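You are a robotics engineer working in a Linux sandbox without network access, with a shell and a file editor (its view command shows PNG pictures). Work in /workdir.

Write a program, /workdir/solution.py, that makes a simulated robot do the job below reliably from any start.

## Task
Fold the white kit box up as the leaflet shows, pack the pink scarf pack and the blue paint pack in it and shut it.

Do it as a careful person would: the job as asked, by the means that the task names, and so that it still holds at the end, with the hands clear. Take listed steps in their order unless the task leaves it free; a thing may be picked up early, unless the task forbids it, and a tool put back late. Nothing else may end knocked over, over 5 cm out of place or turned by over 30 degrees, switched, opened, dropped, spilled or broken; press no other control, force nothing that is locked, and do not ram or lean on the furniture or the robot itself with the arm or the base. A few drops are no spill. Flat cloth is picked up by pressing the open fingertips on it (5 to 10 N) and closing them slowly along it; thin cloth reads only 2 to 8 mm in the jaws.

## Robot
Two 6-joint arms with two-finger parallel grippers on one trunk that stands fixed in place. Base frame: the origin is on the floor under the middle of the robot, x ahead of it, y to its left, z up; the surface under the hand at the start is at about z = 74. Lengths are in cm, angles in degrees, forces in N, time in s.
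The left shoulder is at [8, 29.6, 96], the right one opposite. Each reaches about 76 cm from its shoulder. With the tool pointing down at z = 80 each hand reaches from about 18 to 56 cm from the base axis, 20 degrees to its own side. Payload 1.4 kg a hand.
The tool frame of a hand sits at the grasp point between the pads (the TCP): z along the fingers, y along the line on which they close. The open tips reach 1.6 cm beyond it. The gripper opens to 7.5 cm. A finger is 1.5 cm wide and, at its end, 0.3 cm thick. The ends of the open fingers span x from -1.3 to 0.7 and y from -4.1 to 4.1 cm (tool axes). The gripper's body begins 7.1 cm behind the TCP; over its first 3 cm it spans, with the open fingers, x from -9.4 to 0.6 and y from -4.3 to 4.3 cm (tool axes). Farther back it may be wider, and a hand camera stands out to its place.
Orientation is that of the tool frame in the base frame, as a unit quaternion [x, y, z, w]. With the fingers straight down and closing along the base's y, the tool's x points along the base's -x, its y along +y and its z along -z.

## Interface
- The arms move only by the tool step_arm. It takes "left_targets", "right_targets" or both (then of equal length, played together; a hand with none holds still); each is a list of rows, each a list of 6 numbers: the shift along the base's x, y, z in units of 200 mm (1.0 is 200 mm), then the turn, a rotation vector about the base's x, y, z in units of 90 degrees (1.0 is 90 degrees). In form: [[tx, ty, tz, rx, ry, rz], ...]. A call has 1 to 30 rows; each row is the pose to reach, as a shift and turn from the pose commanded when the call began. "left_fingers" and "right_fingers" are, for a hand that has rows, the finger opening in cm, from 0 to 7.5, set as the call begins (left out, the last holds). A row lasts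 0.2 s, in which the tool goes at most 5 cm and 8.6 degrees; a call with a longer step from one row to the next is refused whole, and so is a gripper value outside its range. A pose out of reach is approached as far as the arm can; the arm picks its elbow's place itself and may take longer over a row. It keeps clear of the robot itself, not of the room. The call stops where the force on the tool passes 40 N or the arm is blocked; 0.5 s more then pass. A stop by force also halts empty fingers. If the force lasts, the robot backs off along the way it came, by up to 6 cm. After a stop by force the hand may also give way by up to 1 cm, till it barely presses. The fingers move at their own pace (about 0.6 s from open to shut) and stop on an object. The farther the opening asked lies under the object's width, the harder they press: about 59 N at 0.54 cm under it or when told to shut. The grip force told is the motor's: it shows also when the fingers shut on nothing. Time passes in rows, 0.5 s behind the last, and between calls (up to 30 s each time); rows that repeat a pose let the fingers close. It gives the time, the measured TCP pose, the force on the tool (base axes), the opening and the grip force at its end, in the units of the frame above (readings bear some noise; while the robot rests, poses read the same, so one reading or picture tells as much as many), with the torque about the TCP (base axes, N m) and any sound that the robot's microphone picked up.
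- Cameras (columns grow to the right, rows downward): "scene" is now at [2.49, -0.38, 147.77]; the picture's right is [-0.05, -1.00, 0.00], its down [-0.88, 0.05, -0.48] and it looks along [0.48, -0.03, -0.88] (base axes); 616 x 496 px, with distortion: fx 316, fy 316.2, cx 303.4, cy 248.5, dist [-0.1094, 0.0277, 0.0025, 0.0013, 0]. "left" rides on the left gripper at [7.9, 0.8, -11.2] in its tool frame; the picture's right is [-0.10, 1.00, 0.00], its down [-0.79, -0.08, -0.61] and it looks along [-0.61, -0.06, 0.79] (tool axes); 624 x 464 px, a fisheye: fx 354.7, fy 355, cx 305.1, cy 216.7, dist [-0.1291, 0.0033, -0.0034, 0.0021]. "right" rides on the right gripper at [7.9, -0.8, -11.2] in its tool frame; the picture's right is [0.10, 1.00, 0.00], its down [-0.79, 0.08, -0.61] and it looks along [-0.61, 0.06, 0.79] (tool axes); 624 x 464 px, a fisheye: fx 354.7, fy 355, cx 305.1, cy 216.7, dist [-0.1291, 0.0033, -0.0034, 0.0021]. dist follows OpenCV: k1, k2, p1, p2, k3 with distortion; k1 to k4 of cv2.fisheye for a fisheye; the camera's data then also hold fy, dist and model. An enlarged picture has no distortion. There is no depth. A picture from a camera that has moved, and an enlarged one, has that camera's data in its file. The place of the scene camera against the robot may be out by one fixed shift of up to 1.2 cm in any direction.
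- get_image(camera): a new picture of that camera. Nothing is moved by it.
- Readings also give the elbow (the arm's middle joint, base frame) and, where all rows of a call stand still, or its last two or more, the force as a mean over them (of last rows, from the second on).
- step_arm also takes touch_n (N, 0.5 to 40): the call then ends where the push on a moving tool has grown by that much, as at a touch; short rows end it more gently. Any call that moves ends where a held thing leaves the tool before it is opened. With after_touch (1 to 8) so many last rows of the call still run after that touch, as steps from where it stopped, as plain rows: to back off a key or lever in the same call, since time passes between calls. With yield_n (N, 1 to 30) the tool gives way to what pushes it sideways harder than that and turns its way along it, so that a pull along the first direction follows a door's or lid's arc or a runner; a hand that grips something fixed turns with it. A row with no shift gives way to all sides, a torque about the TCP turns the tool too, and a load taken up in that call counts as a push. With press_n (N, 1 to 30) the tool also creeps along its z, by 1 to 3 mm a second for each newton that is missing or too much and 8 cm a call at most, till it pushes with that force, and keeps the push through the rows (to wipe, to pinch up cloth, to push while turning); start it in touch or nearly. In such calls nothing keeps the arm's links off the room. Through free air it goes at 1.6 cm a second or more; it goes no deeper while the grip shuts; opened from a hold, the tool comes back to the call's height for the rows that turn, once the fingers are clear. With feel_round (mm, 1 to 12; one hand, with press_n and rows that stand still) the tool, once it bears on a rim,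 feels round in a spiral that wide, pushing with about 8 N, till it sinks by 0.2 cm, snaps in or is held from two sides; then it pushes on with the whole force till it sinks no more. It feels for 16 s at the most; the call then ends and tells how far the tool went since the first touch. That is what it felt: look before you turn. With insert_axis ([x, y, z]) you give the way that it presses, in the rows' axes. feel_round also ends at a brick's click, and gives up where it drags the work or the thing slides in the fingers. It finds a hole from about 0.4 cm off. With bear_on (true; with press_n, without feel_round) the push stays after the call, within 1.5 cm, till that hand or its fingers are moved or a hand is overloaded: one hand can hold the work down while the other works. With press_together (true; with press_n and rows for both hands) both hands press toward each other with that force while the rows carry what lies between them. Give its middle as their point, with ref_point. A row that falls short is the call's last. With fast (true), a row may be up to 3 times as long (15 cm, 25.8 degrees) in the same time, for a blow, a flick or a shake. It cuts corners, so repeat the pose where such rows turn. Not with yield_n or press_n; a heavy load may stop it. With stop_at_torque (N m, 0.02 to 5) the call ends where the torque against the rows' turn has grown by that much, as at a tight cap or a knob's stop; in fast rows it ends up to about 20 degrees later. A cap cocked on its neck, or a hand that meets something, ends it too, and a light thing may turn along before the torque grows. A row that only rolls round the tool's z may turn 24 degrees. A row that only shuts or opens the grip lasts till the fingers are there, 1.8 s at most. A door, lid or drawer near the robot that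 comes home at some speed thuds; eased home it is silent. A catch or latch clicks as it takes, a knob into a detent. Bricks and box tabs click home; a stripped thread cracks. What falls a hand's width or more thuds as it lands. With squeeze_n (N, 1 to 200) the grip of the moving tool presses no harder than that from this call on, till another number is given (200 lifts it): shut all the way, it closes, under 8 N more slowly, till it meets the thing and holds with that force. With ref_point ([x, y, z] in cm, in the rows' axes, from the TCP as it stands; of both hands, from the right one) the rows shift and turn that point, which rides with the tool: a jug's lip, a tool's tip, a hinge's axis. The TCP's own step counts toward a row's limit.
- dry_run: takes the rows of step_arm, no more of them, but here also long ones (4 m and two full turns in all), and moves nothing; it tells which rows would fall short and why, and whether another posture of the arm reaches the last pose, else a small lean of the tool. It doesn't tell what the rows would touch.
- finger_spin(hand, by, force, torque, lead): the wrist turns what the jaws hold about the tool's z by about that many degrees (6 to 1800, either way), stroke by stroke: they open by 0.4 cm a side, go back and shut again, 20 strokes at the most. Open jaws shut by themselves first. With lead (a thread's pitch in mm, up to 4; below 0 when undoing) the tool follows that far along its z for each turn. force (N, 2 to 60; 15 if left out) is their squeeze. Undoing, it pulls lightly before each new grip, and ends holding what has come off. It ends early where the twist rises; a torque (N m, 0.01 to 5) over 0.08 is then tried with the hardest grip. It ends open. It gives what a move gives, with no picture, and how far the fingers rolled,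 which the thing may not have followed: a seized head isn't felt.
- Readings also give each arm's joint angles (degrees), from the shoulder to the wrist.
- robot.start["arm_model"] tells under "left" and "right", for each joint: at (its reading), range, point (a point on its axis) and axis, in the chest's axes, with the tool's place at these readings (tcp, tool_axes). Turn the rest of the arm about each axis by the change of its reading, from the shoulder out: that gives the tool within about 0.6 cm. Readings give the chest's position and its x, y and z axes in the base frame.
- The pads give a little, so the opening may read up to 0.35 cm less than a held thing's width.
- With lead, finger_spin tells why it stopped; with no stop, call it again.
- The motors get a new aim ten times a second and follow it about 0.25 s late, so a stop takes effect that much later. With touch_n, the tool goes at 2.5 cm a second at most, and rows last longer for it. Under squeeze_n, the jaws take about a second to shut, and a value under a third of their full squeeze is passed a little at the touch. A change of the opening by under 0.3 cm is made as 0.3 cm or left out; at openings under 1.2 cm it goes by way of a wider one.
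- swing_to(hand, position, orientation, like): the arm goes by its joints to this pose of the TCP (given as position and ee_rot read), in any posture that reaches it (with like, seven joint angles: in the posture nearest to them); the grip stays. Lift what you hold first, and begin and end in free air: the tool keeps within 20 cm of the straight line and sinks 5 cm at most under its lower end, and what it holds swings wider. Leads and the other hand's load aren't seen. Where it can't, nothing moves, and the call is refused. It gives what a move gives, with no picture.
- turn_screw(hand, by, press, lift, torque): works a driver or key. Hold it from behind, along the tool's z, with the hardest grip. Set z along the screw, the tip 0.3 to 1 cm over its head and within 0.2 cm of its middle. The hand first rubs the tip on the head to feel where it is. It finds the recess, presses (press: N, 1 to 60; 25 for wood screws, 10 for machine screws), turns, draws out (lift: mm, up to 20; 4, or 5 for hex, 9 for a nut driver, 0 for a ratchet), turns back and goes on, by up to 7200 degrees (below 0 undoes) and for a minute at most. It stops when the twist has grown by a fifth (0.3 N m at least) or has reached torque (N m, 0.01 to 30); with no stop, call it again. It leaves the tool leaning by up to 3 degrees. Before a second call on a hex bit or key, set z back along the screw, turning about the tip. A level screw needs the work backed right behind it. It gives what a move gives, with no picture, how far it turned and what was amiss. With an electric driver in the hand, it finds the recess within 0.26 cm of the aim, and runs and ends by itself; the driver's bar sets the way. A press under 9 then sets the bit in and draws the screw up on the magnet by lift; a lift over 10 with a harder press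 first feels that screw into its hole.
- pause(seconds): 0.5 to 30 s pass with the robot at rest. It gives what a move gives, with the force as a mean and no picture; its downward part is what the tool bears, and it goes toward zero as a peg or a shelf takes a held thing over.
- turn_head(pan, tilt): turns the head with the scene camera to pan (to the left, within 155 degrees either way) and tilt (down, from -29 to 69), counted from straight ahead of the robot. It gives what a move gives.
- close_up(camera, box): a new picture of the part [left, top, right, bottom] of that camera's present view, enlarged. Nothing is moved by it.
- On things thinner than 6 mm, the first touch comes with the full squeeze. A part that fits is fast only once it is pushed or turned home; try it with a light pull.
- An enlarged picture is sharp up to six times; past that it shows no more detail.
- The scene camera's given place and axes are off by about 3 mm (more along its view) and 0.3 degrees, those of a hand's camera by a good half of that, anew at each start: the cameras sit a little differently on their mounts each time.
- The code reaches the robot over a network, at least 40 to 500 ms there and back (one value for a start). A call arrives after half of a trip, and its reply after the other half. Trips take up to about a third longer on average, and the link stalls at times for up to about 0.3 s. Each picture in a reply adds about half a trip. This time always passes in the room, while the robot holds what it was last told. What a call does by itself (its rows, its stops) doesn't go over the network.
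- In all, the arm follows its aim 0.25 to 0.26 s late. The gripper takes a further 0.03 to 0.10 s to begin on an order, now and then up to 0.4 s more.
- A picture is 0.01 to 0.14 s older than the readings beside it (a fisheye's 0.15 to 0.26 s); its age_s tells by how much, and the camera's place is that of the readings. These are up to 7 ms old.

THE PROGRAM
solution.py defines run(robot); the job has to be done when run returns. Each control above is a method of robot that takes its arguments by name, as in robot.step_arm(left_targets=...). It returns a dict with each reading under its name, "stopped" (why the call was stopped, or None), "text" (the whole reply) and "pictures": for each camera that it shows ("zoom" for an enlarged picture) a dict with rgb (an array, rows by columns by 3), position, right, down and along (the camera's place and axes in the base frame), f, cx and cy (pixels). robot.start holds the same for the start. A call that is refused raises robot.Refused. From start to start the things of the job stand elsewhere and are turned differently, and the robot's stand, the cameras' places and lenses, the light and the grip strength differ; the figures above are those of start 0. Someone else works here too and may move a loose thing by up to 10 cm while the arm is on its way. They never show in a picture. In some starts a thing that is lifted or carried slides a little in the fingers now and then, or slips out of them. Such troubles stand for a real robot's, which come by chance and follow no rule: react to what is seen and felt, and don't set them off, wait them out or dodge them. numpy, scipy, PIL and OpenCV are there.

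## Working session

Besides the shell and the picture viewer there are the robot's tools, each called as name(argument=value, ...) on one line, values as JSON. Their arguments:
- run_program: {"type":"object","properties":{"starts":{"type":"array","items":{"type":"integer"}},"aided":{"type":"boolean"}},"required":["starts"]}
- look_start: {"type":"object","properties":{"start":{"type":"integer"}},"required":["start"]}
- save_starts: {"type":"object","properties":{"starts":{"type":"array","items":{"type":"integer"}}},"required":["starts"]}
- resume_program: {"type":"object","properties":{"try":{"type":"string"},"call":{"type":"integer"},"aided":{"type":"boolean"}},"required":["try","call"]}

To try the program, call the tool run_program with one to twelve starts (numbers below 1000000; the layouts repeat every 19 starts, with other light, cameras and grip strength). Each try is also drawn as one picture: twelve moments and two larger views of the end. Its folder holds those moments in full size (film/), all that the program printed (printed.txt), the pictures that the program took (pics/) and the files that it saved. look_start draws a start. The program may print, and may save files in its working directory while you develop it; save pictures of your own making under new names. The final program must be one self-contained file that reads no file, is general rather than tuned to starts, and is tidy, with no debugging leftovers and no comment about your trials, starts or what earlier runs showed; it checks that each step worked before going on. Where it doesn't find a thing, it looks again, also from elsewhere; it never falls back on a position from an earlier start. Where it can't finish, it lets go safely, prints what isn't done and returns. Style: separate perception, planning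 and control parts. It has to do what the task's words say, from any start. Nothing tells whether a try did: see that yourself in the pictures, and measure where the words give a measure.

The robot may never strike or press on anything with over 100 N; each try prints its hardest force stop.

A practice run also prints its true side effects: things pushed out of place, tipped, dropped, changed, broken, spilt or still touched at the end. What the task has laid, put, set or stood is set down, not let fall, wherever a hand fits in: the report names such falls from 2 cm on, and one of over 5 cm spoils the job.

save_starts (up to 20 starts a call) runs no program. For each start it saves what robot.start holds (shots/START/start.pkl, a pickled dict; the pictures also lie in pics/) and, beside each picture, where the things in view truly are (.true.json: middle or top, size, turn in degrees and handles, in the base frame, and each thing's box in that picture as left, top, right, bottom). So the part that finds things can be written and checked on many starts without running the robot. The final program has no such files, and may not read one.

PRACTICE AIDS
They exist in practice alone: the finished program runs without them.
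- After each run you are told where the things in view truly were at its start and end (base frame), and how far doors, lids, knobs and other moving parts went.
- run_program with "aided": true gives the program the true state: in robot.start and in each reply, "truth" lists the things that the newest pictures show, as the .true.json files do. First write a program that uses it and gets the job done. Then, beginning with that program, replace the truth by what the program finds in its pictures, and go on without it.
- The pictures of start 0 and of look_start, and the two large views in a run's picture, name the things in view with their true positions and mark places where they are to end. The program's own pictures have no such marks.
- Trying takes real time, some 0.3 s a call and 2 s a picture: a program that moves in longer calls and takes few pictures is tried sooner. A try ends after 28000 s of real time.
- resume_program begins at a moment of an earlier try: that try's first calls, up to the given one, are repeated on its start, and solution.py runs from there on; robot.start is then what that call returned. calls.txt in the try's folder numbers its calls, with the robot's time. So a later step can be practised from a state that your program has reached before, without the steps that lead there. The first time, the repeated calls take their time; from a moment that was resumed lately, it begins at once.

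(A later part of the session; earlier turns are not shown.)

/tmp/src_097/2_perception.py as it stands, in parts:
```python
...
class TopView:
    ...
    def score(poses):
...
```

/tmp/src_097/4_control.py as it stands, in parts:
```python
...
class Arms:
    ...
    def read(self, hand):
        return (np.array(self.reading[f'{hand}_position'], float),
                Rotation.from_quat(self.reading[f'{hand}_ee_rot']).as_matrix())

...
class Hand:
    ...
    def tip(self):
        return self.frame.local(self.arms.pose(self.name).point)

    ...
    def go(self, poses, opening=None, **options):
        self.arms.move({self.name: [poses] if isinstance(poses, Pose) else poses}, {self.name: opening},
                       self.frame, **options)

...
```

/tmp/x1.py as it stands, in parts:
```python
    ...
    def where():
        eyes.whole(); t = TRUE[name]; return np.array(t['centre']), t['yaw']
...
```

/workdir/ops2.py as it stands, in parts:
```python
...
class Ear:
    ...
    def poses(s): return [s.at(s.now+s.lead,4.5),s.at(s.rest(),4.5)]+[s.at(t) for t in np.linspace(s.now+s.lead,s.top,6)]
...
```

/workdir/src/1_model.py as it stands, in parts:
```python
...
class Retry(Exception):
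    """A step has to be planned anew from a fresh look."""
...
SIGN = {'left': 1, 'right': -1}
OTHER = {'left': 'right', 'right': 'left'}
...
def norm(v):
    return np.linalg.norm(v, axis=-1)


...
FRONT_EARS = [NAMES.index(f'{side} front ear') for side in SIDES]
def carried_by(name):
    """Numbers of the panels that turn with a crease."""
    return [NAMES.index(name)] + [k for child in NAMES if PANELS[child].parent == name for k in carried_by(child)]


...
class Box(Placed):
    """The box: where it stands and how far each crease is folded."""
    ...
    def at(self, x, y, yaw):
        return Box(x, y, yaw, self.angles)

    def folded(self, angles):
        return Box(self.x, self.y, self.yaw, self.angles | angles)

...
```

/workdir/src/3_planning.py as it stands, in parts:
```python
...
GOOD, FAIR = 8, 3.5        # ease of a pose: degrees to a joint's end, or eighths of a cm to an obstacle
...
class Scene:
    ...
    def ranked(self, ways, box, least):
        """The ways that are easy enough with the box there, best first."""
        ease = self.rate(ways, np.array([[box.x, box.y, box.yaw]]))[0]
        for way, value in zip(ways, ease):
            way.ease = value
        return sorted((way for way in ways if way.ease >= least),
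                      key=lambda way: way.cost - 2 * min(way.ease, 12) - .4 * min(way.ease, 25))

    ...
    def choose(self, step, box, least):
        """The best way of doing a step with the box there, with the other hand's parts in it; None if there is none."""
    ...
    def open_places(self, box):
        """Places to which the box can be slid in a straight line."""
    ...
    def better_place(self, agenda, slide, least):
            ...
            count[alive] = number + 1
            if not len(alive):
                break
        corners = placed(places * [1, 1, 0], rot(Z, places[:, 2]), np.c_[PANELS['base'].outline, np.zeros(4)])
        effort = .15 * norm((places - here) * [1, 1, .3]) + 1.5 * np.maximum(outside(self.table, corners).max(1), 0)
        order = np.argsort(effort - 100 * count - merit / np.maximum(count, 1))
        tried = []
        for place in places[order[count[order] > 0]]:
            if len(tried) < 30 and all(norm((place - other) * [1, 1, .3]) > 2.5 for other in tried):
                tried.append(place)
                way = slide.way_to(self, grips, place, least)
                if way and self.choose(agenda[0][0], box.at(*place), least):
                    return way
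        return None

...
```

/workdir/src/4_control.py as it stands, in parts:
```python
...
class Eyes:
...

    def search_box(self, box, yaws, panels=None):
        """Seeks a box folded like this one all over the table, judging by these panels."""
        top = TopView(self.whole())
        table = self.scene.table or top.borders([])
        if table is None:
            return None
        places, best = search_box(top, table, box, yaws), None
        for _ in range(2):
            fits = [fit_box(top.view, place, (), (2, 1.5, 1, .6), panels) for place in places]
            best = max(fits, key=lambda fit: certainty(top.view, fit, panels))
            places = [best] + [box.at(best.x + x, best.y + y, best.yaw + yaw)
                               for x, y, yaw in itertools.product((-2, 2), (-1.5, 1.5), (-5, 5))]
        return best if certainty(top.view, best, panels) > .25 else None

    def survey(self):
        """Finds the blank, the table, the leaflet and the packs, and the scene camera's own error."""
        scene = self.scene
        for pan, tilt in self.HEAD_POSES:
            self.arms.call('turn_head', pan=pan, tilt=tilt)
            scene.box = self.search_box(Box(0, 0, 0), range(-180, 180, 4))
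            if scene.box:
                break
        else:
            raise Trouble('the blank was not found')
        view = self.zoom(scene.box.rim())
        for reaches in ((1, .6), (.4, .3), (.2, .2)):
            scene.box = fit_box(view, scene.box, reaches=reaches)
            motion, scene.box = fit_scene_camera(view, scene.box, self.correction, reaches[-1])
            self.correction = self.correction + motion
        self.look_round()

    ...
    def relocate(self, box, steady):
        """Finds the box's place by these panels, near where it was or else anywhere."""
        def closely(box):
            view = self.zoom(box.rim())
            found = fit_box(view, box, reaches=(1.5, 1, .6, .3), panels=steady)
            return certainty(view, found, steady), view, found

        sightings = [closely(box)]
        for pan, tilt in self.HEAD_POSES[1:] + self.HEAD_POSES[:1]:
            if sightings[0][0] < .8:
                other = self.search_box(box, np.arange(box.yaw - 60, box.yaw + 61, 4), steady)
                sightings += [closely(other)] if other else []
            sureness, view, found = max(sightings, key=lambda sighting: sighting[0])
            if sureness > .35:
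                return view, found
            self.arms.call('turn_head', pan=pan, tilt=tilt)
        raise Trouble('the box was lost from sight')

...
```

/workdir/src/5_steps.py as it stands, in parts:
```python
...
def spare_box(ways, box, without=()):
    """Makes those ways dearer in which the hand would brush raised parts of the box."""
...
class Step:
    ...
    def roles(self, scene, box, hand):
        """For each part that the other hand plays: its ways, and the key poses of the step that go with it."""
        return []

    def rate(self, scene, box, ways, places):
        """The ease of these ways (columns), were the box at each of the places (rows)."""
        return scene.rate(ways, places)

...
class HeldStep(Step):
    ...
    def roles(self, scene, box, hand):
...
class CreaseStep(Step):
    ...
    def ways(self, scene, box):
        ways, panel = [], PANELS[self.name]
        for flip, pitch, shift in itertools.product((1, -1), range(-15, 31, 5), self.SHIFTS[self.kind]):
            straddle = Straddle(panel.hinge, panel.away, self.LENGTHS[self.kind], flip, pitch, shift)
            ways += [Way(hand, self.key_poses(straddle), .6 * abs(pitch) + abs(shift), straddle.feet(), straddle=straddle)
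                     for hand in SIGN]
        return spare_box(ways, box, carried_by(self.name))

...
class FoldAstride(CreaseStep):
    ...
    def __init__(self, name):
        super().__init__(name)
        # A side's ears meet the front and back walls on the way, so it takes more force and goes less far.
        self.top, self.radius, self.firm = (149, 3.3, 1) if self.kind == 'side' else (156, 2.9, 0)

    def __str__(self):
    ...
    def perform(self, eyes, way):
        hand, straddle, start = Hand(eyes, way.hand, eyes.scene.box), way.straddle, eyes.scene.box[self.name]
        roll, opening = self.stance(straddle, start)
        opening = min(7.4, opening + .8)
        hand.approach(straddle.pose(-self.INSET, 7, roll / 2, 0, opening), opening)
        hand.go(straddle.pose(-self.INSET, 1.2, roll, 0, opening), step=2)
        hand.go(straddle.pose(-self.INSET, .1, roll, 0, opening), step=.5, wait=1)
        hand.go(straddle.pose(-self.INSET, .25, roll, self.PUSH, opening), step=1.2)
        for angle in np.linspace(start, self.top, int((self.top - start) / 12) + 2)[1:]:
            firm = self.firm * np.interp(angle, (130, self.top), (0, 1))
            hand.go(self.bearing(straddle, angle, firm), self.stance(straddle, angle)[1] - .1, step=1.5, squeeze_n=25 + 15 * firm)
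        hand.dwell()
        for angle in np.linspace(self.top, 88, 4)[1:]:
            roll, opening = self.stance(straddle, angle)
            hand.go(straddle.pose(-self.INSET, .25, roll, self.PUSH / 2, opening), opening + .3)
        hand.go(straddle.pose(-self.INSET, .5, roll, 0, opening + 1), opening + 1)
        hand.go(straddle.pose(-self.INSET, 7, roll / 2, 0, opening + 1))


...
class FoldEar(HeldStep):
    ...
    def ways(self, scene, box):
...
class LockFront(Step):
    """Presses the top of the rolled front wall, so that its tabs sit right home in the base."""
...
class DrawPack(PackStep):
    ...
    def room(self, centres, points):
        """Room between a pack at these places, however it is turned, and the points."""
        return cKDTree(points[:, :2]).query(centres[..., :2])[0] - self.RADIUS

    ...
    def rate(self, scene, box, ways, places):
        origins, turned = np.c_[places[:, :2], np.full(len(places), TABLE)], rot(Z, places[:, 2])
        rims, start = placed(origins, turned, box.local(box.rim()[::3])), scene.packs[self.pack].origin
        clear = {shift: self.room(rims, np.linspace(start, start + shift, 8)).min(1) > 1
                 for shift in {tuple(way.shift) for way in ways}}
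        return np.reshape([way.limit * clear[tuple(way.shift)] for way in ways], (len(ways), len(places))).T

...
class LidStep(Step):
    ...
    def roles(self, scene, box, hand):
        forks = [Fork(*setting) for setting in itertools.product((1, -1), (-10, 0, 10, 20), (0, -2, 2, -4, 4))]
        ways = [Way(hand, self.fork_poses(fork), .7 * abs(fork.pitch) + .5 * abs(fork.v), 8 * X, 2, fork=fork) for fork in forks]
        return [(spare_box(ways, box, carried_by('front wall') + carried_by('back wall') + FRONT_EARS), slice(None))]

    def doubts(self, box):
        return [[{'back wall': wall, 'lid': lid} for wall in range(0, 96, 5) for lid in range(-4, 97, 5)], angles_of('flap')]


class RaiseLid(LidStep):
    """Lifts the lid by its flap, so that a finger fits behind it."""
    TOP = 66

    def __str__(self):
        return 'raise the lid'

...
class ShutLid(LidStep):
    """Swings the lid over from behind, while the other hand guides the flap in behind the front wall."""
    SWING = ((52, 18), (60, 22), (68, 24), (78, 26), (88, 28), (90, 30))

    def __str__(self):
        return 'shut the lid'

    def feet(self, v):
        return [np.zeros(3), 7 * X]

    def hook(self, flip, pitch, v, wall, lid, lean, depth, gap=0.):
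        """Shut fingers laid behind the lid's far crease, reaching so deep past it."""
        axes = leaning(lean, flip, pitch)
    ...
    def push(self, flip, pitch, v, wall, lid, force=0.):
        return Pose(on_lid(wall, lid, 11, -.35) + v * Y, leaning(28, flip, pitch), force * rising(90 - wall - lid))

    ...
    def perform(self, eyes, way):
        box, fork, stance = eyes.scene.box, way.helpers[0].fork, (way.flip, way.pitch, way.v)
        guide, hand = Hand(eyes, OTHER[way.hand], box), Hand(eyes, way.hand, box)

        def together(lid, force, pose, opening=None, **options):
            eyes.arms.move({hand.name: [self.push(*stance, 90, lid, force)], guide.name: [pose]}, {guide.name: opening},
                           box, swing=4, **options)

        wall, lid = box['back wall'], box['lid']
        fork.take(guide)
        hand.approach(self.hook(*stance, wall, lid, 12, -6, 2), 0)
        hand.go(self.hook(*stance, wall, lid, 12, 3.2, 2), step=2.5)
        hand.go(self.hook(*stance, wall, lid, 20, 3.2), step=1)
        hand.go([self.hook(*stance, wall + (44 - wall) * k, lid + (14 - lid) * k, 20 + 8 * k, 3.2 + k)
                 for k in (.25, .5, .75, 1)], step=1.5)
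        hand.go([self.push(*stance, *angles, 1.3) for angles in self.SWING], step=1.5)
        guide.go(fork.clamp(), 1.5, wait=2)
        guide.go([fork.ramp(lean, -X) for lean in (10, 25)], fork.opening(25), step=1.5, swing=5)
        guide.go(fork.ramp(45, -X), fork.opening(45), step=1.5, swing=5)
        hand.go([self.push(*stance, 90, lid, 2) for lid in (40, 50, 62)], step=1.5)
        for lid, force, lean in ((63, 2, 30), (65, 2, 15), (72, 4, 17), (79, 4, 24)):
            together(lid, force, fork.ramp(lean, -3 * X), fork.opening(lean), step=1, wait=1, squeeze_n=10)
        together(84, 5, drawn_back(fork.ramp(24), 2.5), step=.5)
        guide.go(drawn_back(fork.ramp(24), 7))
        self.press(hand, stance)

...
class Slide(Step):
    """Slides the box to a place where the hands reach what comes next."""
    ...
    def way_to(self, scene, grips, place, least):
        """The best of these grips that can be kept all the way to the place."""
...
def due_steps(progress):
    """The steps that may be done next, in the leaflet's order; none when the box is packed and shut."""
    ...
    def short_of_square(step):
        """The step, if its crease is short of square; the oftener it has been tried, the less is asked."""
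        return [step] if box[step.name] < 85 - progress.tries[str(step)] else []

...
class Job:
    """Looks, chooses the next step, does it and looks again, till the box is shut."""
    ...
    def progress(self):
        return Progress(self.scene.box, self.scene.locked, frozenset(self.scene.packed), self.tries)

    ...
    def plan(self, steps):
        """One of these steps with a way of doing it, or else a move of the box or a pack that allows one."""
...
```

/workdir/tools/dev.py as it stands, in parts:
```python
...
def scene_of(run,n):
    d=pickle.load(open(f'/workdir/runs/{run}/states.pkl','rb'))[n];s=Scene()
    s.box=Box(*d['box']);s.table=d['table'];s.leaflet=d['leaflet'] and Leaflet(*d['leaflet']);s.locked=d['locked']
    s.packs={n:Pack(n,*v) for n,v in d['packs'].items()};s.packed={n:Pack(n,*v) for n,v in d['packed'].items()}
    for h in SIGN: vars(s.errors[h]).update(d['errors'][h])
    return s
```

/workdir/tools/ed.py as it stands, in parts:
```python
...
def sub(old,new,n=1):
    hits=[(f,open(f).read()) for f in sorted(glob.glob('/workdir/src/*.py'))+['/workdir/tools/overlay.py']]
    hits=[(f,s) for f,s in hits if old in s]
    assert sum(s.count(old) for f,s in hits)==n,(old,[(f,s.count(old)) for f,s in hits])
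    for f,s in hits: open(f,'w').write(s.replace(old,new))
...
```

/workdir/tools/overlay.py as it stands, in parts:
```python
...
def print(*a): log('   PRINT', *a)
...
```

```bash
cd /workdir && export OMP_NUM_THREADS=1; cat > /tmp/d.py <<'E'
exec(open('/workdir/tools/dev.py').read())
s=scene_of('094_start30',718);b=s.box
print(b.x,b.y,b.yaw,s.leaflet.x,s.leaflet.y,s.leaflet.yaw, s.table)
st=RaiseLid()
for least in (GOOD,FAIR):
    ws=s.ranked(st.ways(s,b),b,least);print(least,len(ws),[(w.hand,w.flip,w.pitch,round(w.ease)) for w in ws[:5]])
    sl=Slide();pl=s.open_places(b);g=s.ranked(sl.ways(s,b),b,least);print(len(pl),[(w.hand,np.round(w.poses[0].point),round(w.ease)) for w in g[:40:4]])
    pl=pl[s.rate(g,pl).max(1,initial=0)>=least];print(len(pl))
    nowhere=b.at(-999,0,0);ways=st.ways(s,nowhere);e=st.rate(s,nowhere,ways,pl).max(1);ok=pl[e>=least+1];print(len(ok),ok[::len(ok)//12+1].round())
    print([bool(s.choose(st,b.at(*p),least)) for p in ok[::len(ok)//12+1]],[bool(sl.way_to(s,g,p,least)) for p in ok[::len(ok)//12+1]])
print(s.room(b,np.array([[b.x,b.y,b.yaw]])))
E
python3 /tmp/d.py
```

```text
51.61558050419213 1.6782060471511449 32.82389955917014 39.875 -30.875 -52.0 (array([[-0.7 ,  0.71],
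       [ 0.72, -0.7 ],
       [ 0.7 ,  0.71],
       [ 1.  ,  0.  ]]), array([-15.82,  77.49,  87.16,  99.5 ]))
8 4 [('left', 1, 20, 22), ('left', 1, 20, 13), ('left', 1, 30, 30), ('left', 1, 30, 18)]
1378 [('left', array([-4.,  9.,  3.]), 23), ('left', array([4., 9., 3.]), 29), ('right', array([-4., -9.,  3.]), 20), ('left', array([4., 9., 3.]), 30), ('left', array([-4.,  9.,  3.]), 11)]
1378
1072 [[ 28.  -4.  87.]
 [ 42.   6.  75.]
 [ 46.   6.  75.]
 [ 48.  10.  51.]
 [ 50.   6. -27.]
 [ 52.  -6.  21.]
 [ 52.   8.  -9.]
 [ 52.  20.  27.]
 [ 54.   6. -27.]
 [ 54.  16.  33.]
 [ 56.   0.  27.]
 [ 56.  12.  51.]]
[True, True, True, False, False, False, False, False, False, False, False, False] [True, True, True, True, True, True, True, True, True, True, True, True]
3.5 7 [('left', 1, 20, 22), ('left', 1, 20, 13), ('left', 1, 30, 30), ('left', 1, 30, 18), ('left', 1, 10, 5)]
1378 [('left', array([-4.,  9.,  3.]), 23), ('left', array([4., 9., 3.]), 29), ('right', array([-4., -9.,  3.]), 20), ('left', array([4., 9., 3.]), 30), ('left', array([-4.,  9.,  3.]), 11), ('left', array([-4.,  9.,  3.]), 6)]
1378
1181 [[28. -4. 87.]
 [42.  2. 57.]
 [46. -4. 51.]
 [48.  4. 27.]
 [50. -2. 33.]
 [50. 14. 81.]
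 [52.  2. 51.]
 [52. 14. 69.]
 [54.  2. -9.]
 [54. 14. 15.]
 [56. -2. 27.]
 [56. 12. 27.]]
[True, True, True, False, False, True, True, False, False, False, False, False] [True, True, True, True, True, True, True, True, True, True, True, True]
[7.87]
```

View /workdir/runs/094_start30/film/11_1300s.png

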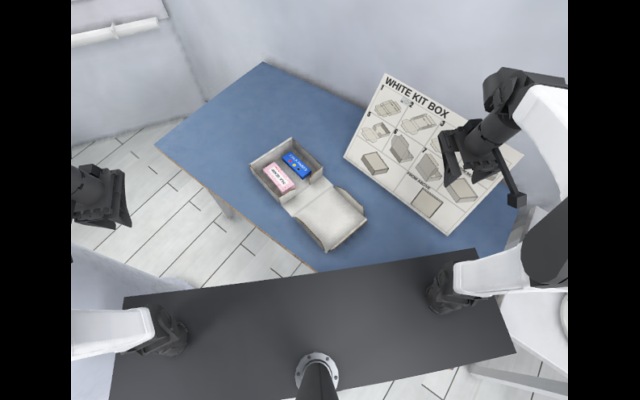

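```bash
cd /workdir && for r in 089 090 091 092 093 094; do python3 tools/lg.py $r 2>/dev/null | grep "crease . wing" | sed 's/.*=>//; s/ERR([^)]*)//; s/@([^)]*)//; s/!!.*//' | tr '\n' ' '; done; echo; for r in 092 093 094; do python3 tools/lg.py $r 2>/dev/null | grep "crease . side" | sed 's/.*=>//; s/ERR([^)]*)//; s/@([^)]*)//; s/!!.*//' | grep -o "[RL]S=[0-9/]*" | tr '\n' ' '; done; echo; python3 tools/lg.py 094_start25 t 676 | cut -c1-220 | head -50; grep -n "def search_box" -A32 src/2_perception.py; grep -n "def certainty" -A14 src/2_perception.py
```

```text
 RW=90  LW=88  RW=88  LW=89  LW=89  RW=88  RW=91  LW=92/89  RW=90  LW=89  LW=89  RW=91  RW=90  LW=89  RW=92  LW=83  RW=91  LW=90   RW=90   LW=89  
RS=87 LS=86 LS=87 RS=86 RS=86 LS=86 LS=86 RS=87 RS=86 LS=86 RS=87 LS=86 RS=85 LS=86 LS=85 RS=86 RS=88 LS=86 RS=87 LS=87 
[676] 876s > shut the lid right e30 c2 flip=1 pitch=0 v=3 | {'flip': 1, 'pitch': 10, 'v': 2} e28 c8
 [677] l (6.2 2.1 8.5)(9.5 2.1 8.5) F (2 13 -1) box (-0.0 -0.5 0.1) 0 
 [679] l (6.1 1.9 3.8)(9.3 1.9 3.8) F (1 0 2) box (-0.0 -0.5 0.1) 0 
 [680] l (7.3 2.0 3.6)(8.2 2.0 3.6) F (0 -1 1) box (-0.0 -0.5 0.1) 0 
 [681] l (7.3 2.0 3.5)(8.2 2.0 3.5) F (-0 -6 6) box (-0.0 -0.5 0.2) 0 
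 [682] r (-31.6 2.9 12.0)w0.00 F (-1 2 0) box (-0.0 -0.5 0.2) 0 
 [683] r (-29.6 2.9 3.1)w0.00 F (-1 1 3) box (-0.0 -0.5 0.2) 0 
 [684] r (-27.3 3.0 3.5)w0.00 F (1 -1 0) box (-0.0 -0.5 0.2) 0 
 [685] r (-19.2 3.1 12.3)w0.00 F (-2 2 -1) box (-0.0 -0.5 0.1) 0 BW=47 L=10
 [686] r (-3.2 3.1 14.9)w0.00 F (-3 2 0) box (-0.0 -0.5 0.2) 0 BW=90 LBE=90 L=25 RBE=90
 [687] l (7.2 2.0 3.8)(8.7 2.0 3.8) F (1 7 -0) box (0.4 -0.4 0.1) 0 L=24 WT=87
 [688] l (7.2 2.1 4.4)(8.5 2.1 3.8) F (-0 3 1) box (0.3 -0.4 0.2) 0 
 [689] l (7.0 1.9 5.0)(8.7 1.9 3.3) F (-1 11 2) box (0.4 -0.4 0.2) -1 
 [690] r (0.5 3.0 13.0)w0.00 F (-10 1 11) box (1.2 -0.5 0.1) -1 LBE=94 LW=81 L=40 RBE=92
 [691] l (7.8 1.7 4.3)(9.2 1.7 3.5) F (4 -0 0) box (1.2 -0.5 0.1) -1 LBE=98 LS=89 LW=78 RBE=98
 [691] r (0.5 3.0 13.0)w0.00 F (-10 2 13) box (1.2 -0.5 0.1) -1 
 [692] STOP stopped in row 5 (left hand): the held thing left the tool; the comman
 [692] l (8.9 1.7 3.8)(10.3 1.8 3.5) F (2 2 1) box (2.0 -0.5 0.1) -2 LBE=93 L=38 RBE=94
 [692] r (0.7 3.0 13.4)w0.00 F (-0 -2 1) box (2.0 -0.5 0.1) -2 
 [693] l (9.0 1.7 3.8)(10.4 1.8 3.5) F (0 -1 -1) box (2.0 -0.5 0.1) -2 
 [694] r (0.7 3.0 13.4)w0.00 F (-0 0 0) box (2.0 -0.5 0.1) -2 LBE=90 RBE=91
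 [695] l (8.5 1.7 4.0)(9.9 1.8 3.6) F (5 -1 0) box (1.9 -0.6 0.1) -2 L=41
 [695] r (1.1 3.0 12.8)w0.00 F (-7 -1 14) box (1.9 -0.6 0.1) -2 
 [696] l (8.7 1.7 4.0)(10.1 1.7 3.7) F (5 2 -2) box (2.2 -0.7 0.1) -2 LBE=94 RBE=94
 [696] r (1.4 3.0 12.7)w0.00 F (-13 0 20) box (2.2 -0.7 0.1) -2 
 [697] l (9.2 1.6 4.2)(10.6 1.6 3.7) F (6 -2 1) box (2.7 -0.8 0.1) -1 LBE=98 RBE=98
 [697] r (1.9 2.8 12.6)w0.00 F (-15 2 23) box (2.7 -0.8 0.1) -1 
 [698] l (11.3 1.8 4.7)(12.6 1.8 4.3) F (4 3 -4) box (4.8 -1.2 0.1) 1 LBE=102 RBE=102
 [698] r (3.8 2.4 12.5)w0.00 F (-12 1 23) box (4.8 -1.2 0.1) 1 
 [699] l (11.0 2.8 10.1)(12.6 2.8 9.5) F (3 -3 -0) box (5.3 -1.3 0.1) 1 F=32
 [700] r (4.2 2.4 11.9)w0.00 F (-13 1 29) box (5.3 -1.3 0.1) 1 LW=76
 [702] r (3.4 2.5 12.5)w0.00 F (-0 0 2) box (5.4 -1.2 0.1) 2 F=41 LBE=90 L=39 RBE=90
 [703] l (31.6 33.3 22.5)(33.1 34.0 22.5) F (2 -4 2) box (5.5 -1.2 0.1) 2 F=50
 [704] r (-35.9 1.3 22.4)w0.00 F (2 -1 -2) box (5.5 -1.4 0.1) 2 BW=46 LBE=87 L=20 RBE=88
[707] 921s =: at (35.2 -55.6 36.0) err (-13.5 -54.1 -31.0) WT=65/86 IW=70/93 BW=95/46 L=1/20 F=88/51 RS=90/89 LW=84/76
298:def search_box(top, table, box, yaws, count=6):
299-    """The likeliest places of a box folded like this one: where its outline runs along the table's blue, none inside."""
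300-    def slopes(image):
301-        return np.gradient(cv2.GaussianBlur(np.float32(image), (0, 0), 1.2))
302-
303-    clear = ndimage.binary_erosion(top.seen, iterations=3)
304-    against = np.maximum.reduce([top.table, .3 * (top.seen & (top.light < np.log(90))), .1 * (outside(table, top.points) > 1)])
305-    images = [-slope * clear for slope in slopes(top.table)] + [-.1 * against]
306-    middle, places = box.at(45, 0, 0), []
307-    anchor = tuple(int(k) for k in top.cells(middle.origin) // 16)
308-    for yaw in yaws:
309-        shape = top.mask(middle.at(middle.x, middle.y, yaw).outlines())
310-        score = sum(cv2.filter2D(np.float32(image), -1, np.float32(kernel), anchor=anchor, borderType=cv2.BORDER_CONSTANT)
311-                    for image, kernel in zip(images, [*slopes(shape), ndimage.binary_erosion(shape, iterations=2)]))
312-        best = np.unravel_index(score.argmax(), score.shape)
313-        places.append((score[best], *top.points[best][:2], yaw))
314-    chosen = []
315-    for _, x, y, yaw in sorted(places, reverse=True):
316-        if all(np.hypot(x - other.x, y - other.y) > 2 or abs(wrap(yaw - other.yaw)) > 8 for other in chosen):
317-            chosen.append(box.at(x, y, yaw))
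318-    return chosen[:count]
319-
320-
321-def find_leaflet(top, table, box, before):
322-    """The leaflet, by the lower and side edges of its board against the table; as before, unless it is seen better elsewhere."""
323-    board = Leaflet(0, 0, 0)
324-    known = np.float32(top.seen & ~top.mask(box.outlines()))
325-    across, up = np.linspace(-20, 20, 21), np.linspace(.04, .6, 8)
326-    inner = np.r_[board.face(across, .04), board.face(-20.2, up), board.face(20.2, up)]
327-    outer = np.r_[board.face(across, 0) - X, board.face(-22, up), board.face(22, up)]
328-
329-    def score(poses):
330-        turned = rot(Z, poses[:, 2])
221:def certainty(view, box, panels=None):
222-    share, count = match(view, box, panels)
223-    return share - 10 / max(count, 1)
224-
225-
226-def angles_of(name):
227-    return [{name: angle} for angle in range(-40 if name.endswith('ear') else 0, 125, 2)]
228-
229-
230-def front_angles(walls, curls):
231-    """Sets of angles of the front wall's three creases; the upper one takes most of the curl."""
232-    tops = [(both, min(.9 * both, .2 * both + 38)) for both in curls]
233-    return [{'front wall': wall, 'wall top': top, 'inner wall': both - top} for wall in walls for both, top in tops]
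234-
235-
```

```bash
cd /workdir && cat > /tmp/e.py <<'E'
exec(open('/workdir/tools/ed.py').read())
sub('''        return [(spare_box(ways, box, carried_by('front wall') + carried_by('back wall') + FRONT_EARS), slice(None))]
''','''        return [(spare_box(ways, box, carried_by('front wall') + carried_by('back wall') + FRONT_EARS), slice(None))]

    def rate(self, scene, box, ways, places):
        ease = scene.rate(ways, places)
        for hand in SIGN:
            own = np.flatnonzero([way.hand == hand for way in ways])
            reached = np.flatnonzero(ease[:, own].max(1) > FAIR)
            for forks, _ in self.roles(scene, box, OTHER[hand]):
                cells = np.ix_(reached, own)
                ease[cells] = np.minimum(ease[cells], scene.rate(forks[::2], places[reached]).max(1)[:, None])
        return ease
''')
sub('if len(tried) < 30 and all(norm((place - other) * [1, 1, .3]) > 2.5 for other in tried):',
    'if len(tried) < 50 and all(norm((place - other) * [1, 1, .3]) > 2.5 + len(tried) // 12 for other in tried):')
sub('''        self.top, self.radius, self.firm = (149, 3.3, 1) if self.kind == 'side' else (156, 2.9, 0)
''','''        self.top, self.radius, self.firm = (149, 3.3, 1) if self.kind == 'side' else (159, 2.9, 0)
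''')
sub('''        opening = min(7.4, opening + .8)
''','''        opening, top = min(7.4, opening + .8), self.top + 6 * (start > 80 and not self.firm)
''')
sub('''        for angle in np.linspace(start, self.top, int((self.top - start) / 12) + 2)[1:]:
            firm = self.firm * np.interp(angle, (130, self.top), (0, 1))''','''        for angle in np.linspace(start, top, int((top - start) / 12) + 2)[1:]:
            firm = self.firm * np.interp(angle, (130, top), (0, 1))''')
sub('for angle in np.linspace(self.top, 88, 4)[1:]:','for angle in np.linspace(top, 88, 4)[1:]:')
sub('''        return [step] if box[step.name] < 85 - progress.tries[str(step)] else []''',
    '''        return [step] if box[step.name] < (88 if 'wing' in step.name else 85) - progress.tries[str(step)] else []''')
sub('''        hand.go([self.push(*stance, *angles, 1.3) for angles in self.SWING], step=1.5)
''','''        eyes.scene.box = box.folded(self.SPRUNG)
        hand.go([self.push(*stance, *angles, 1.3) for angles in self.SWING], step=1.5)
''')
sub('''        hand.go([self.push(*stance, 90, lid, 2) for lid in (40, 50, 62)], step=1.5)
''','''        hand.go([self.push(*stance, 90, lid, 2) for lid in (40, 50, 62)], step=1.5)
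        if hand.tip()[2] > self.push(*stance, 90, 47).point[2]:
            raise Retry('the lid is caught on its way down')
''')
sub('''(88, 28), (90, 30))
''','''(88, 28), (90, 30))
    SPRUNG = {'back wall': 46, 'lid': 20}        # where it comes to rest if it is let go on the way
''')
sub('''def search_box(top, table, box, yaws, count=6):
    """The likeliest places of a box folded like this one: where its outline runs along the table's blue, none inside."""''',
'''def search_box(top, table, box, yaws, reach, count=6):
    """The likeliest places, within reach of it, of a box like this: its outline runs along the table's blue, none inside."""''')
sub('''        best = np.unravel_index(score.argmax(), score.shape)
        places.append''','''        best = np.unravel_index(np.where(norm(top.points - box.origin) < reach, score, -np.inf).argmax(), score.shape)
        places.append''')
sub('''    def search_box(self, box, yaws, panels=None):
        """Seeks a box folded like this one all over the table, judging by these panels."""''','''    def search_box(self, box, yaws, reach, panels=None):
        """Seeks a box folded like this one within reach of it, judging by these panels."""''')
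sub('search_box(top, table, box, yaws), None','search_box(top, table, box, yaws, reach), None')
sub('self.search_box(Box(0, 0, 0), range(-180, 180, 4))','self.search_box(Box(0, 0, 0), range(-180, 180, 4), np.inf)')
sub('''        for pan, tilt in self.HEAD_POSES[1:] + self.HEAD_POSES[:1]:
            if sightings[0][0] < .8:
                other = self.search_box(box, np.arange(box.yaw - 60, box.yaw + 61, 4), steady)''','''        for (pan, tilt), reach in zip(self.HEAD_POSES[1:] + self.HEAD_POSES[:1], (18, 24, 30)):
            if sightings[0][0] < .8:
                other = self.search_box(box, np.arange(box.yaw - 60, box.yaw + 61, 4), reach, steady)''')
sub('near where it was or else anywhere.','where it was or else round about.')
E
python3 /tmp/e.py; grep -n "class TopView" -A22 src/2_perception.py; python3 - <<'E'
exec(open('/workdir/tools/dev.py').read())
for a in (40,47,50,62): print(a,ShutLid().push(1,0,0,90,a).point)
s=scene_of('094_start30',718)
job=Job.__new__(Job);job.scene=s;job.tries,job.last=Counter({str(LockFront()):1}),None
t=time.time();step,way=job.plan(due_steps(job.progress()));print(step,way.path[-1],time.time()-t)
E
grep -n "0.8\|\.8" tools/lg.py
```

```text
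255:class TopView:
256-    """A scene view laid out on the table's plane."""
257-    STEP, CORNER = .5, np.array([0., -75.])
258-
259-    def __init__(self, view):
260-        self.view = view
261-        self.points = np.dstack([np.moveaxis(np.mgrid[:200, :280], 0, -1) * self.STEP + self.CORNER,
262-                                 np.full((200, 280), TABLE)])
263-        self.seen, pixels = view.sees(self.points), view.project(self.points)
264-        self.table = sample(view.table, pixels) * self.seen
265-        self.light = sample(view.light, pixels)
266-
267-    def cells(self, points):
268-        """Where points appear on the table's plane, as (column, row) in sixteenths of a cell."""
269-        eye = self.view.position
270-        ground = eye + (points - eye) * (TABLE - eye[2]) / (points[..., 2:] - eye[2])
271-        return np.int32((ground[..., :2] - self.CORNER)[..., ::-1] / self.STEP * 16)
272-
273-    def mask(self, outlines):
274-        mask = np.zeros(self.seen.shape, np.uint8)
275-        for outline in outlines:
276-            cv2.fillConvexPoly(mask, cv2.convexHull(self.cells(outline)), 1, shift=4)
277-        return mask > 0
40 [-1.35  0.   13.89]
47 [-0.34  0.   12.99]
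50 [ 0.05  0.   12.57]
62 [ 1.4   0.   10.71]
slide the box [46.    2.   62.82] 1.3677220344543457
27:            out+=' =>'+(' @(%.0f %.0f %.0f)'%tuple(P) if moved else '')+(f' ERR({p[2]})' if max(abs(E[0]),abs(E[1]),.4*abs(E[2]))>.8 else '')
```

```bash
cd /workdir && sed -i 's/self.push(\*stance, 90, 47).point\[2\]/self.push(*stance, 90, 54).point[2]/' src/5_steps.py && sed -i 's/\.4\*abs(E\[2\]))>\.8/.4*abs(E[2]))>1.45/' tools/lg.py && python3 tools/build.py dev && cat tools/overlay.py | head -120
```

```text
# ---- development overlay
import pickle, time, traceback, base64
np.set_printoptions(precision=2, suppress=True, linewidth=200)
LOG = []
def log(*a):
    LOG.append(' '.join(str(x) for x in a))
    open('log.txt', 'a').write(LOG[-1] + '\n')
TRUE = {}
def tname(n): return n.replace('white kit box ', '').replace('lid flap', 'flap').replace('lid wing', 'wing')
def short(n): return ''.join(w[0] for w in n.split()).upper()
def fmt(x, n=1): return '(' + ' '.join(f'{v:.{n}f}' for v in x) + ')'
def note(reply):
    for t in reply.get('truth') or []:
        TRUE[tname(t['name'])] = dict(t, call=DEV['n'])
DEV = dict(n=0, t=time.time(), old={}, job=None, trace=False)
_call = Arms.call
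def call(self, control, **k):
    r = _call(self, control, **k); DEV['n'] += 1; note(r)
    if r.get('stopped'): log(f"   [{DEV['n']}] STOP", r['stopped'][:70])
    for l in r['text'].splitlines():
        if l.startswith('heard') or 'out of reach' in l: log(f"   [{DEV['n']}] !!", l[:100])
    if control in ('step_arm', 'swing_to') and DEV['trace'] and self.scene.box:
        for h in SIGN:
            if h + '_targets' in k and len(k[h + '_targets']) < 20 or k.get('hand') == h:
                b = self.scene.box; p = self.pose(h); q = self.joints(h); qc = inverse(h, *DEV['cmd'][h]) if 'cmd' in DEV else q
                w = self.opening(h); t = [b.local(p.point + s * w / 2 * p.axes[:, 1]) for s in (-1, 1)]
                A = {n: v['now'] for n, v in sorted(TRUE.items()) if 'now' in v}
                ch = {n: v for n, v in A.items() if abs(v - DEV['old'].get(n, 0)) > 1.5}; DEV['old'].update(ch)
                tb = TRUE.get('white kit box')
                log(f"      [{DEV['n']}] {h[0]}", fmt(t[0]) + fmt(t[1]) if w > .6 else fmt((t[0] + t[1]) / 2) + f'w{w:.2f}',
                    'F', fmt(np.array(r[h + '_contact_force']) @ b.axes, 0),
                    'box ' + fmt(b.local(np.array(tb['centre']))) + f" {wrap(tb['yaw'] - 90 - b.yaw):.0f}" if tb else '',
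                    ' '.join(f'{short(n)}={v:.0f}' for n, v in ch.items()))
    return r
Arms.call = call
def report(job, tag):
    b = job.scene.box; tb = TRUE.get('white kit box'); s = f"[{DEV['n']}] {time.time() - DEV['t']:.0f}s {tag}: at {fmt([b.x, b.y, b.yaw])}"
    if tb: s += f" err {fmt([b.x - tb['centre'][0], b.y - tb['centre'][1], wrap(b.yaw + 90 - tb['yaw'])])}"
    for n in NAMES[1:]:
        t = TRUE.get(n, {}).get('now'); key = 'rep' + n; old = DEV.get(key, (0, 0))
        if abs(b[n] - old[0]) > 2.5 or t is not None and (abs(t - old[1]) > 2.5 or abs(t - b[n]) > 6 and TRUE[n]['call'] > DEV['n'] - 2):
            s += f" {short(n)}={b[n]:.0f}" + (f"/{t:.0f}" if t is not None else ''); DEV[key] = (b[n], t or 0)
    log(s)
def dump(job):
    s = job.scene; P = lambda p: (p.x, p.y, p.yaw)
    return dict(n=DEV['n'], box=(*P(s.box), s.box.angles), table=s.table, leaflet=s.leaflet and P(s.leaflet), locked=s.locked,
                packs={n: (*P(p), p.floor) for n, p in s.packs.items()}, packed={n: (*P(p), p.floor) for n, p in s.packed.items()},
                errors={h: vars(e) for h, e in s.errors.items()}, correction=job.eyes.correction, white=job.eyes.white,
                heard=job.arms.heard, tries=dict(job.tries), true=dict(TRUE))
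def restore(job, d):
    s = job.scene; s.box = Box(*d['box']); s.table = d['table']; s.leaflet = d['leaflet'] and Leaflet(*d['leaflet']); s.locked = d['locked']
    s.packs = {n: Pack(n, *v) for n, v in d['packs'].items()}; s.packed = {n: Pack(n, *v) for n, v in d['packed'].items()}
    for h in SIGN: vars(s.errors[h]).update(d['errors'][h])
    job.eyes.correction, job.eyes.white, job.arms.heard = d['correction'], d['white'], d['heard']
    job.arms.parked = dict.fromkeys(SIGN, True); DEV['n'] = d['n']; TRUE.update(d['true'])
STATES = {}
def save(job):
    STATES[DEV['n']] = pickle.loads(pickle.dumps(dump(job))); pickle.dump(STATES, open('states.pkl', 'wb'))
_attempt = Job.attempt
def attempt(self, step, way):
    save(self)
    if CONFIG.get('stop') and CONFIG['stop'] in str(step) or sum(self.tries.values()) > CONFIG.get('steps', 999): raise Trouble('dev stop')
    s = getattr(way, 'straddle', None)
    info = {k: v for k, v in vars(way).items() if k in ('flip', 'pitch', 'lead', 'v', 'grasp')}
    if s: info = dict(flip=s.flip, pitch=s.pitch, at=fmt(s.origin[:2]))
    if len(way.path): info = dict(to=fmt(way.path[-1]), grip=fmt(way.poses[0].point), w=way.opening)
    h = (way.helpers or [None])[0]
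    log(f"[{DEV['n']}] {time.time() - DEV['t']:.0f}s > {step} {way.hand} e{way.ease:.0f} c{way.cost:.0f}", ' '.join(f'{k}={v}' for k, v in info.items()),
        (f"| {vars(h.fork)}" if hasattr(h, 'fork') else f"| hold {fmt(h.poses[0].point[:2], 0)}") + f' e{h.ease:.0f} c{h.cost:.0f}' + ''.join(f' press {fmt(g.poses[0].point[:2])} z{fmt(g.poses[0].axes[:, 2])} x{fmt(g.poses[0].axes[:, 0])} e{g.ease:.0f} c{g.cost:.0f}' for g in way.helpers[1:]) if h else '')
    DEV['trace'] = True
    try: _attempt(self, step, way)
    finally: DEV['trace'] = False
    report(self, '   =')
    if CONFIG.get('cheat'):
        s = self.scene
        s.box = s.box.folded({n: TRUE[n]['now'] for n in NAMES[1:] if n in TRUE and not (s.locked and n in LOCKED)})
Job.attempt = attempt
LOOKS = []
_look = Eyes.look
def look(self, box, doubts=()):
    zoom, views = self.zoom, []
    self.zoom = lambda *a, **k: views.append(zoom(*a, **k)) or views[-1]
    try: _look(self, box, doubts)
    finally:
        del self.zoom
        b = self.scene.box
        LOOKS.append(dict(n=DEV['n'], hashes=[int(v.picture['rgb'].sum()) for v in views], before=(box.x, box.y, box.yaw, box.angles), doubts=doubts,
                          after=(b.x, b.y, b.yaw, b.angles), true=dict(TRUE), arms=views[-1].arms, correction=self.correction,
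                          white=self.white['scene'], locked=self.scene.locked))
        pickle.dump(LOOKS, open('looks.pkl', 'wb'))
Eyes.look = look
_prepare = Job.prepare
def prepare(self):
    DEV['job'] = self
    if CONFIG.get('state'):
        restore(self, pickle.loads(base64.b64decode(CONFIG['state']))); self.eyes.whole()
        if CONFIG.get('look'): self.eyes.look(self.scene.box)
    else: _prepare(self)
    report(self, 'prepared'); s = self.scene
    for n, p in [('leaflet', s.leaflet)] + list(s.packs.items()):
        t = next((v for k, v in TRUE.items() if n in k), None)
        log('  ', n, p and fmt([p.x, p.y, p.yaw]), t and (t.get('centre'), t.get('yaw')))
Job.prepare = prepare
_look_round = Eyes.look_round
def look_round(self):
    s = self.scene; old = dict(s.packs, leaflet=s.leaflet); _look_round(self)
    for n, p in dict(s.packs, leaflet=s.leaflet).items():
        t = next((v for k, v in TRUE.items() if n in k), None); o = old.get(n)
        if o and p and np.hypot(p.x - o.x, p.y - o.y) > 1.2: log('   MOVED', n[:4], fmt([o.x, o.y], 0), fmt([p.x, p.y], 0), t and fmt(t['centre'][:2], 0))
Eyes.look_round = look_round
_fit_arm = fit_arm
def fit_arm(hand, sightings):
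    e, m = _fit_arm(hand, sightings)
    if len(sightings) > 7: log('   cal', hand, len(sightings), 'misfit', fmt(m), 'off', fmt(e.offset), 'shift', fmt(e.shift, 2))
    return e, m
def print(*a): log('   PRINT', *a)
_run = run
def run(robot):
```

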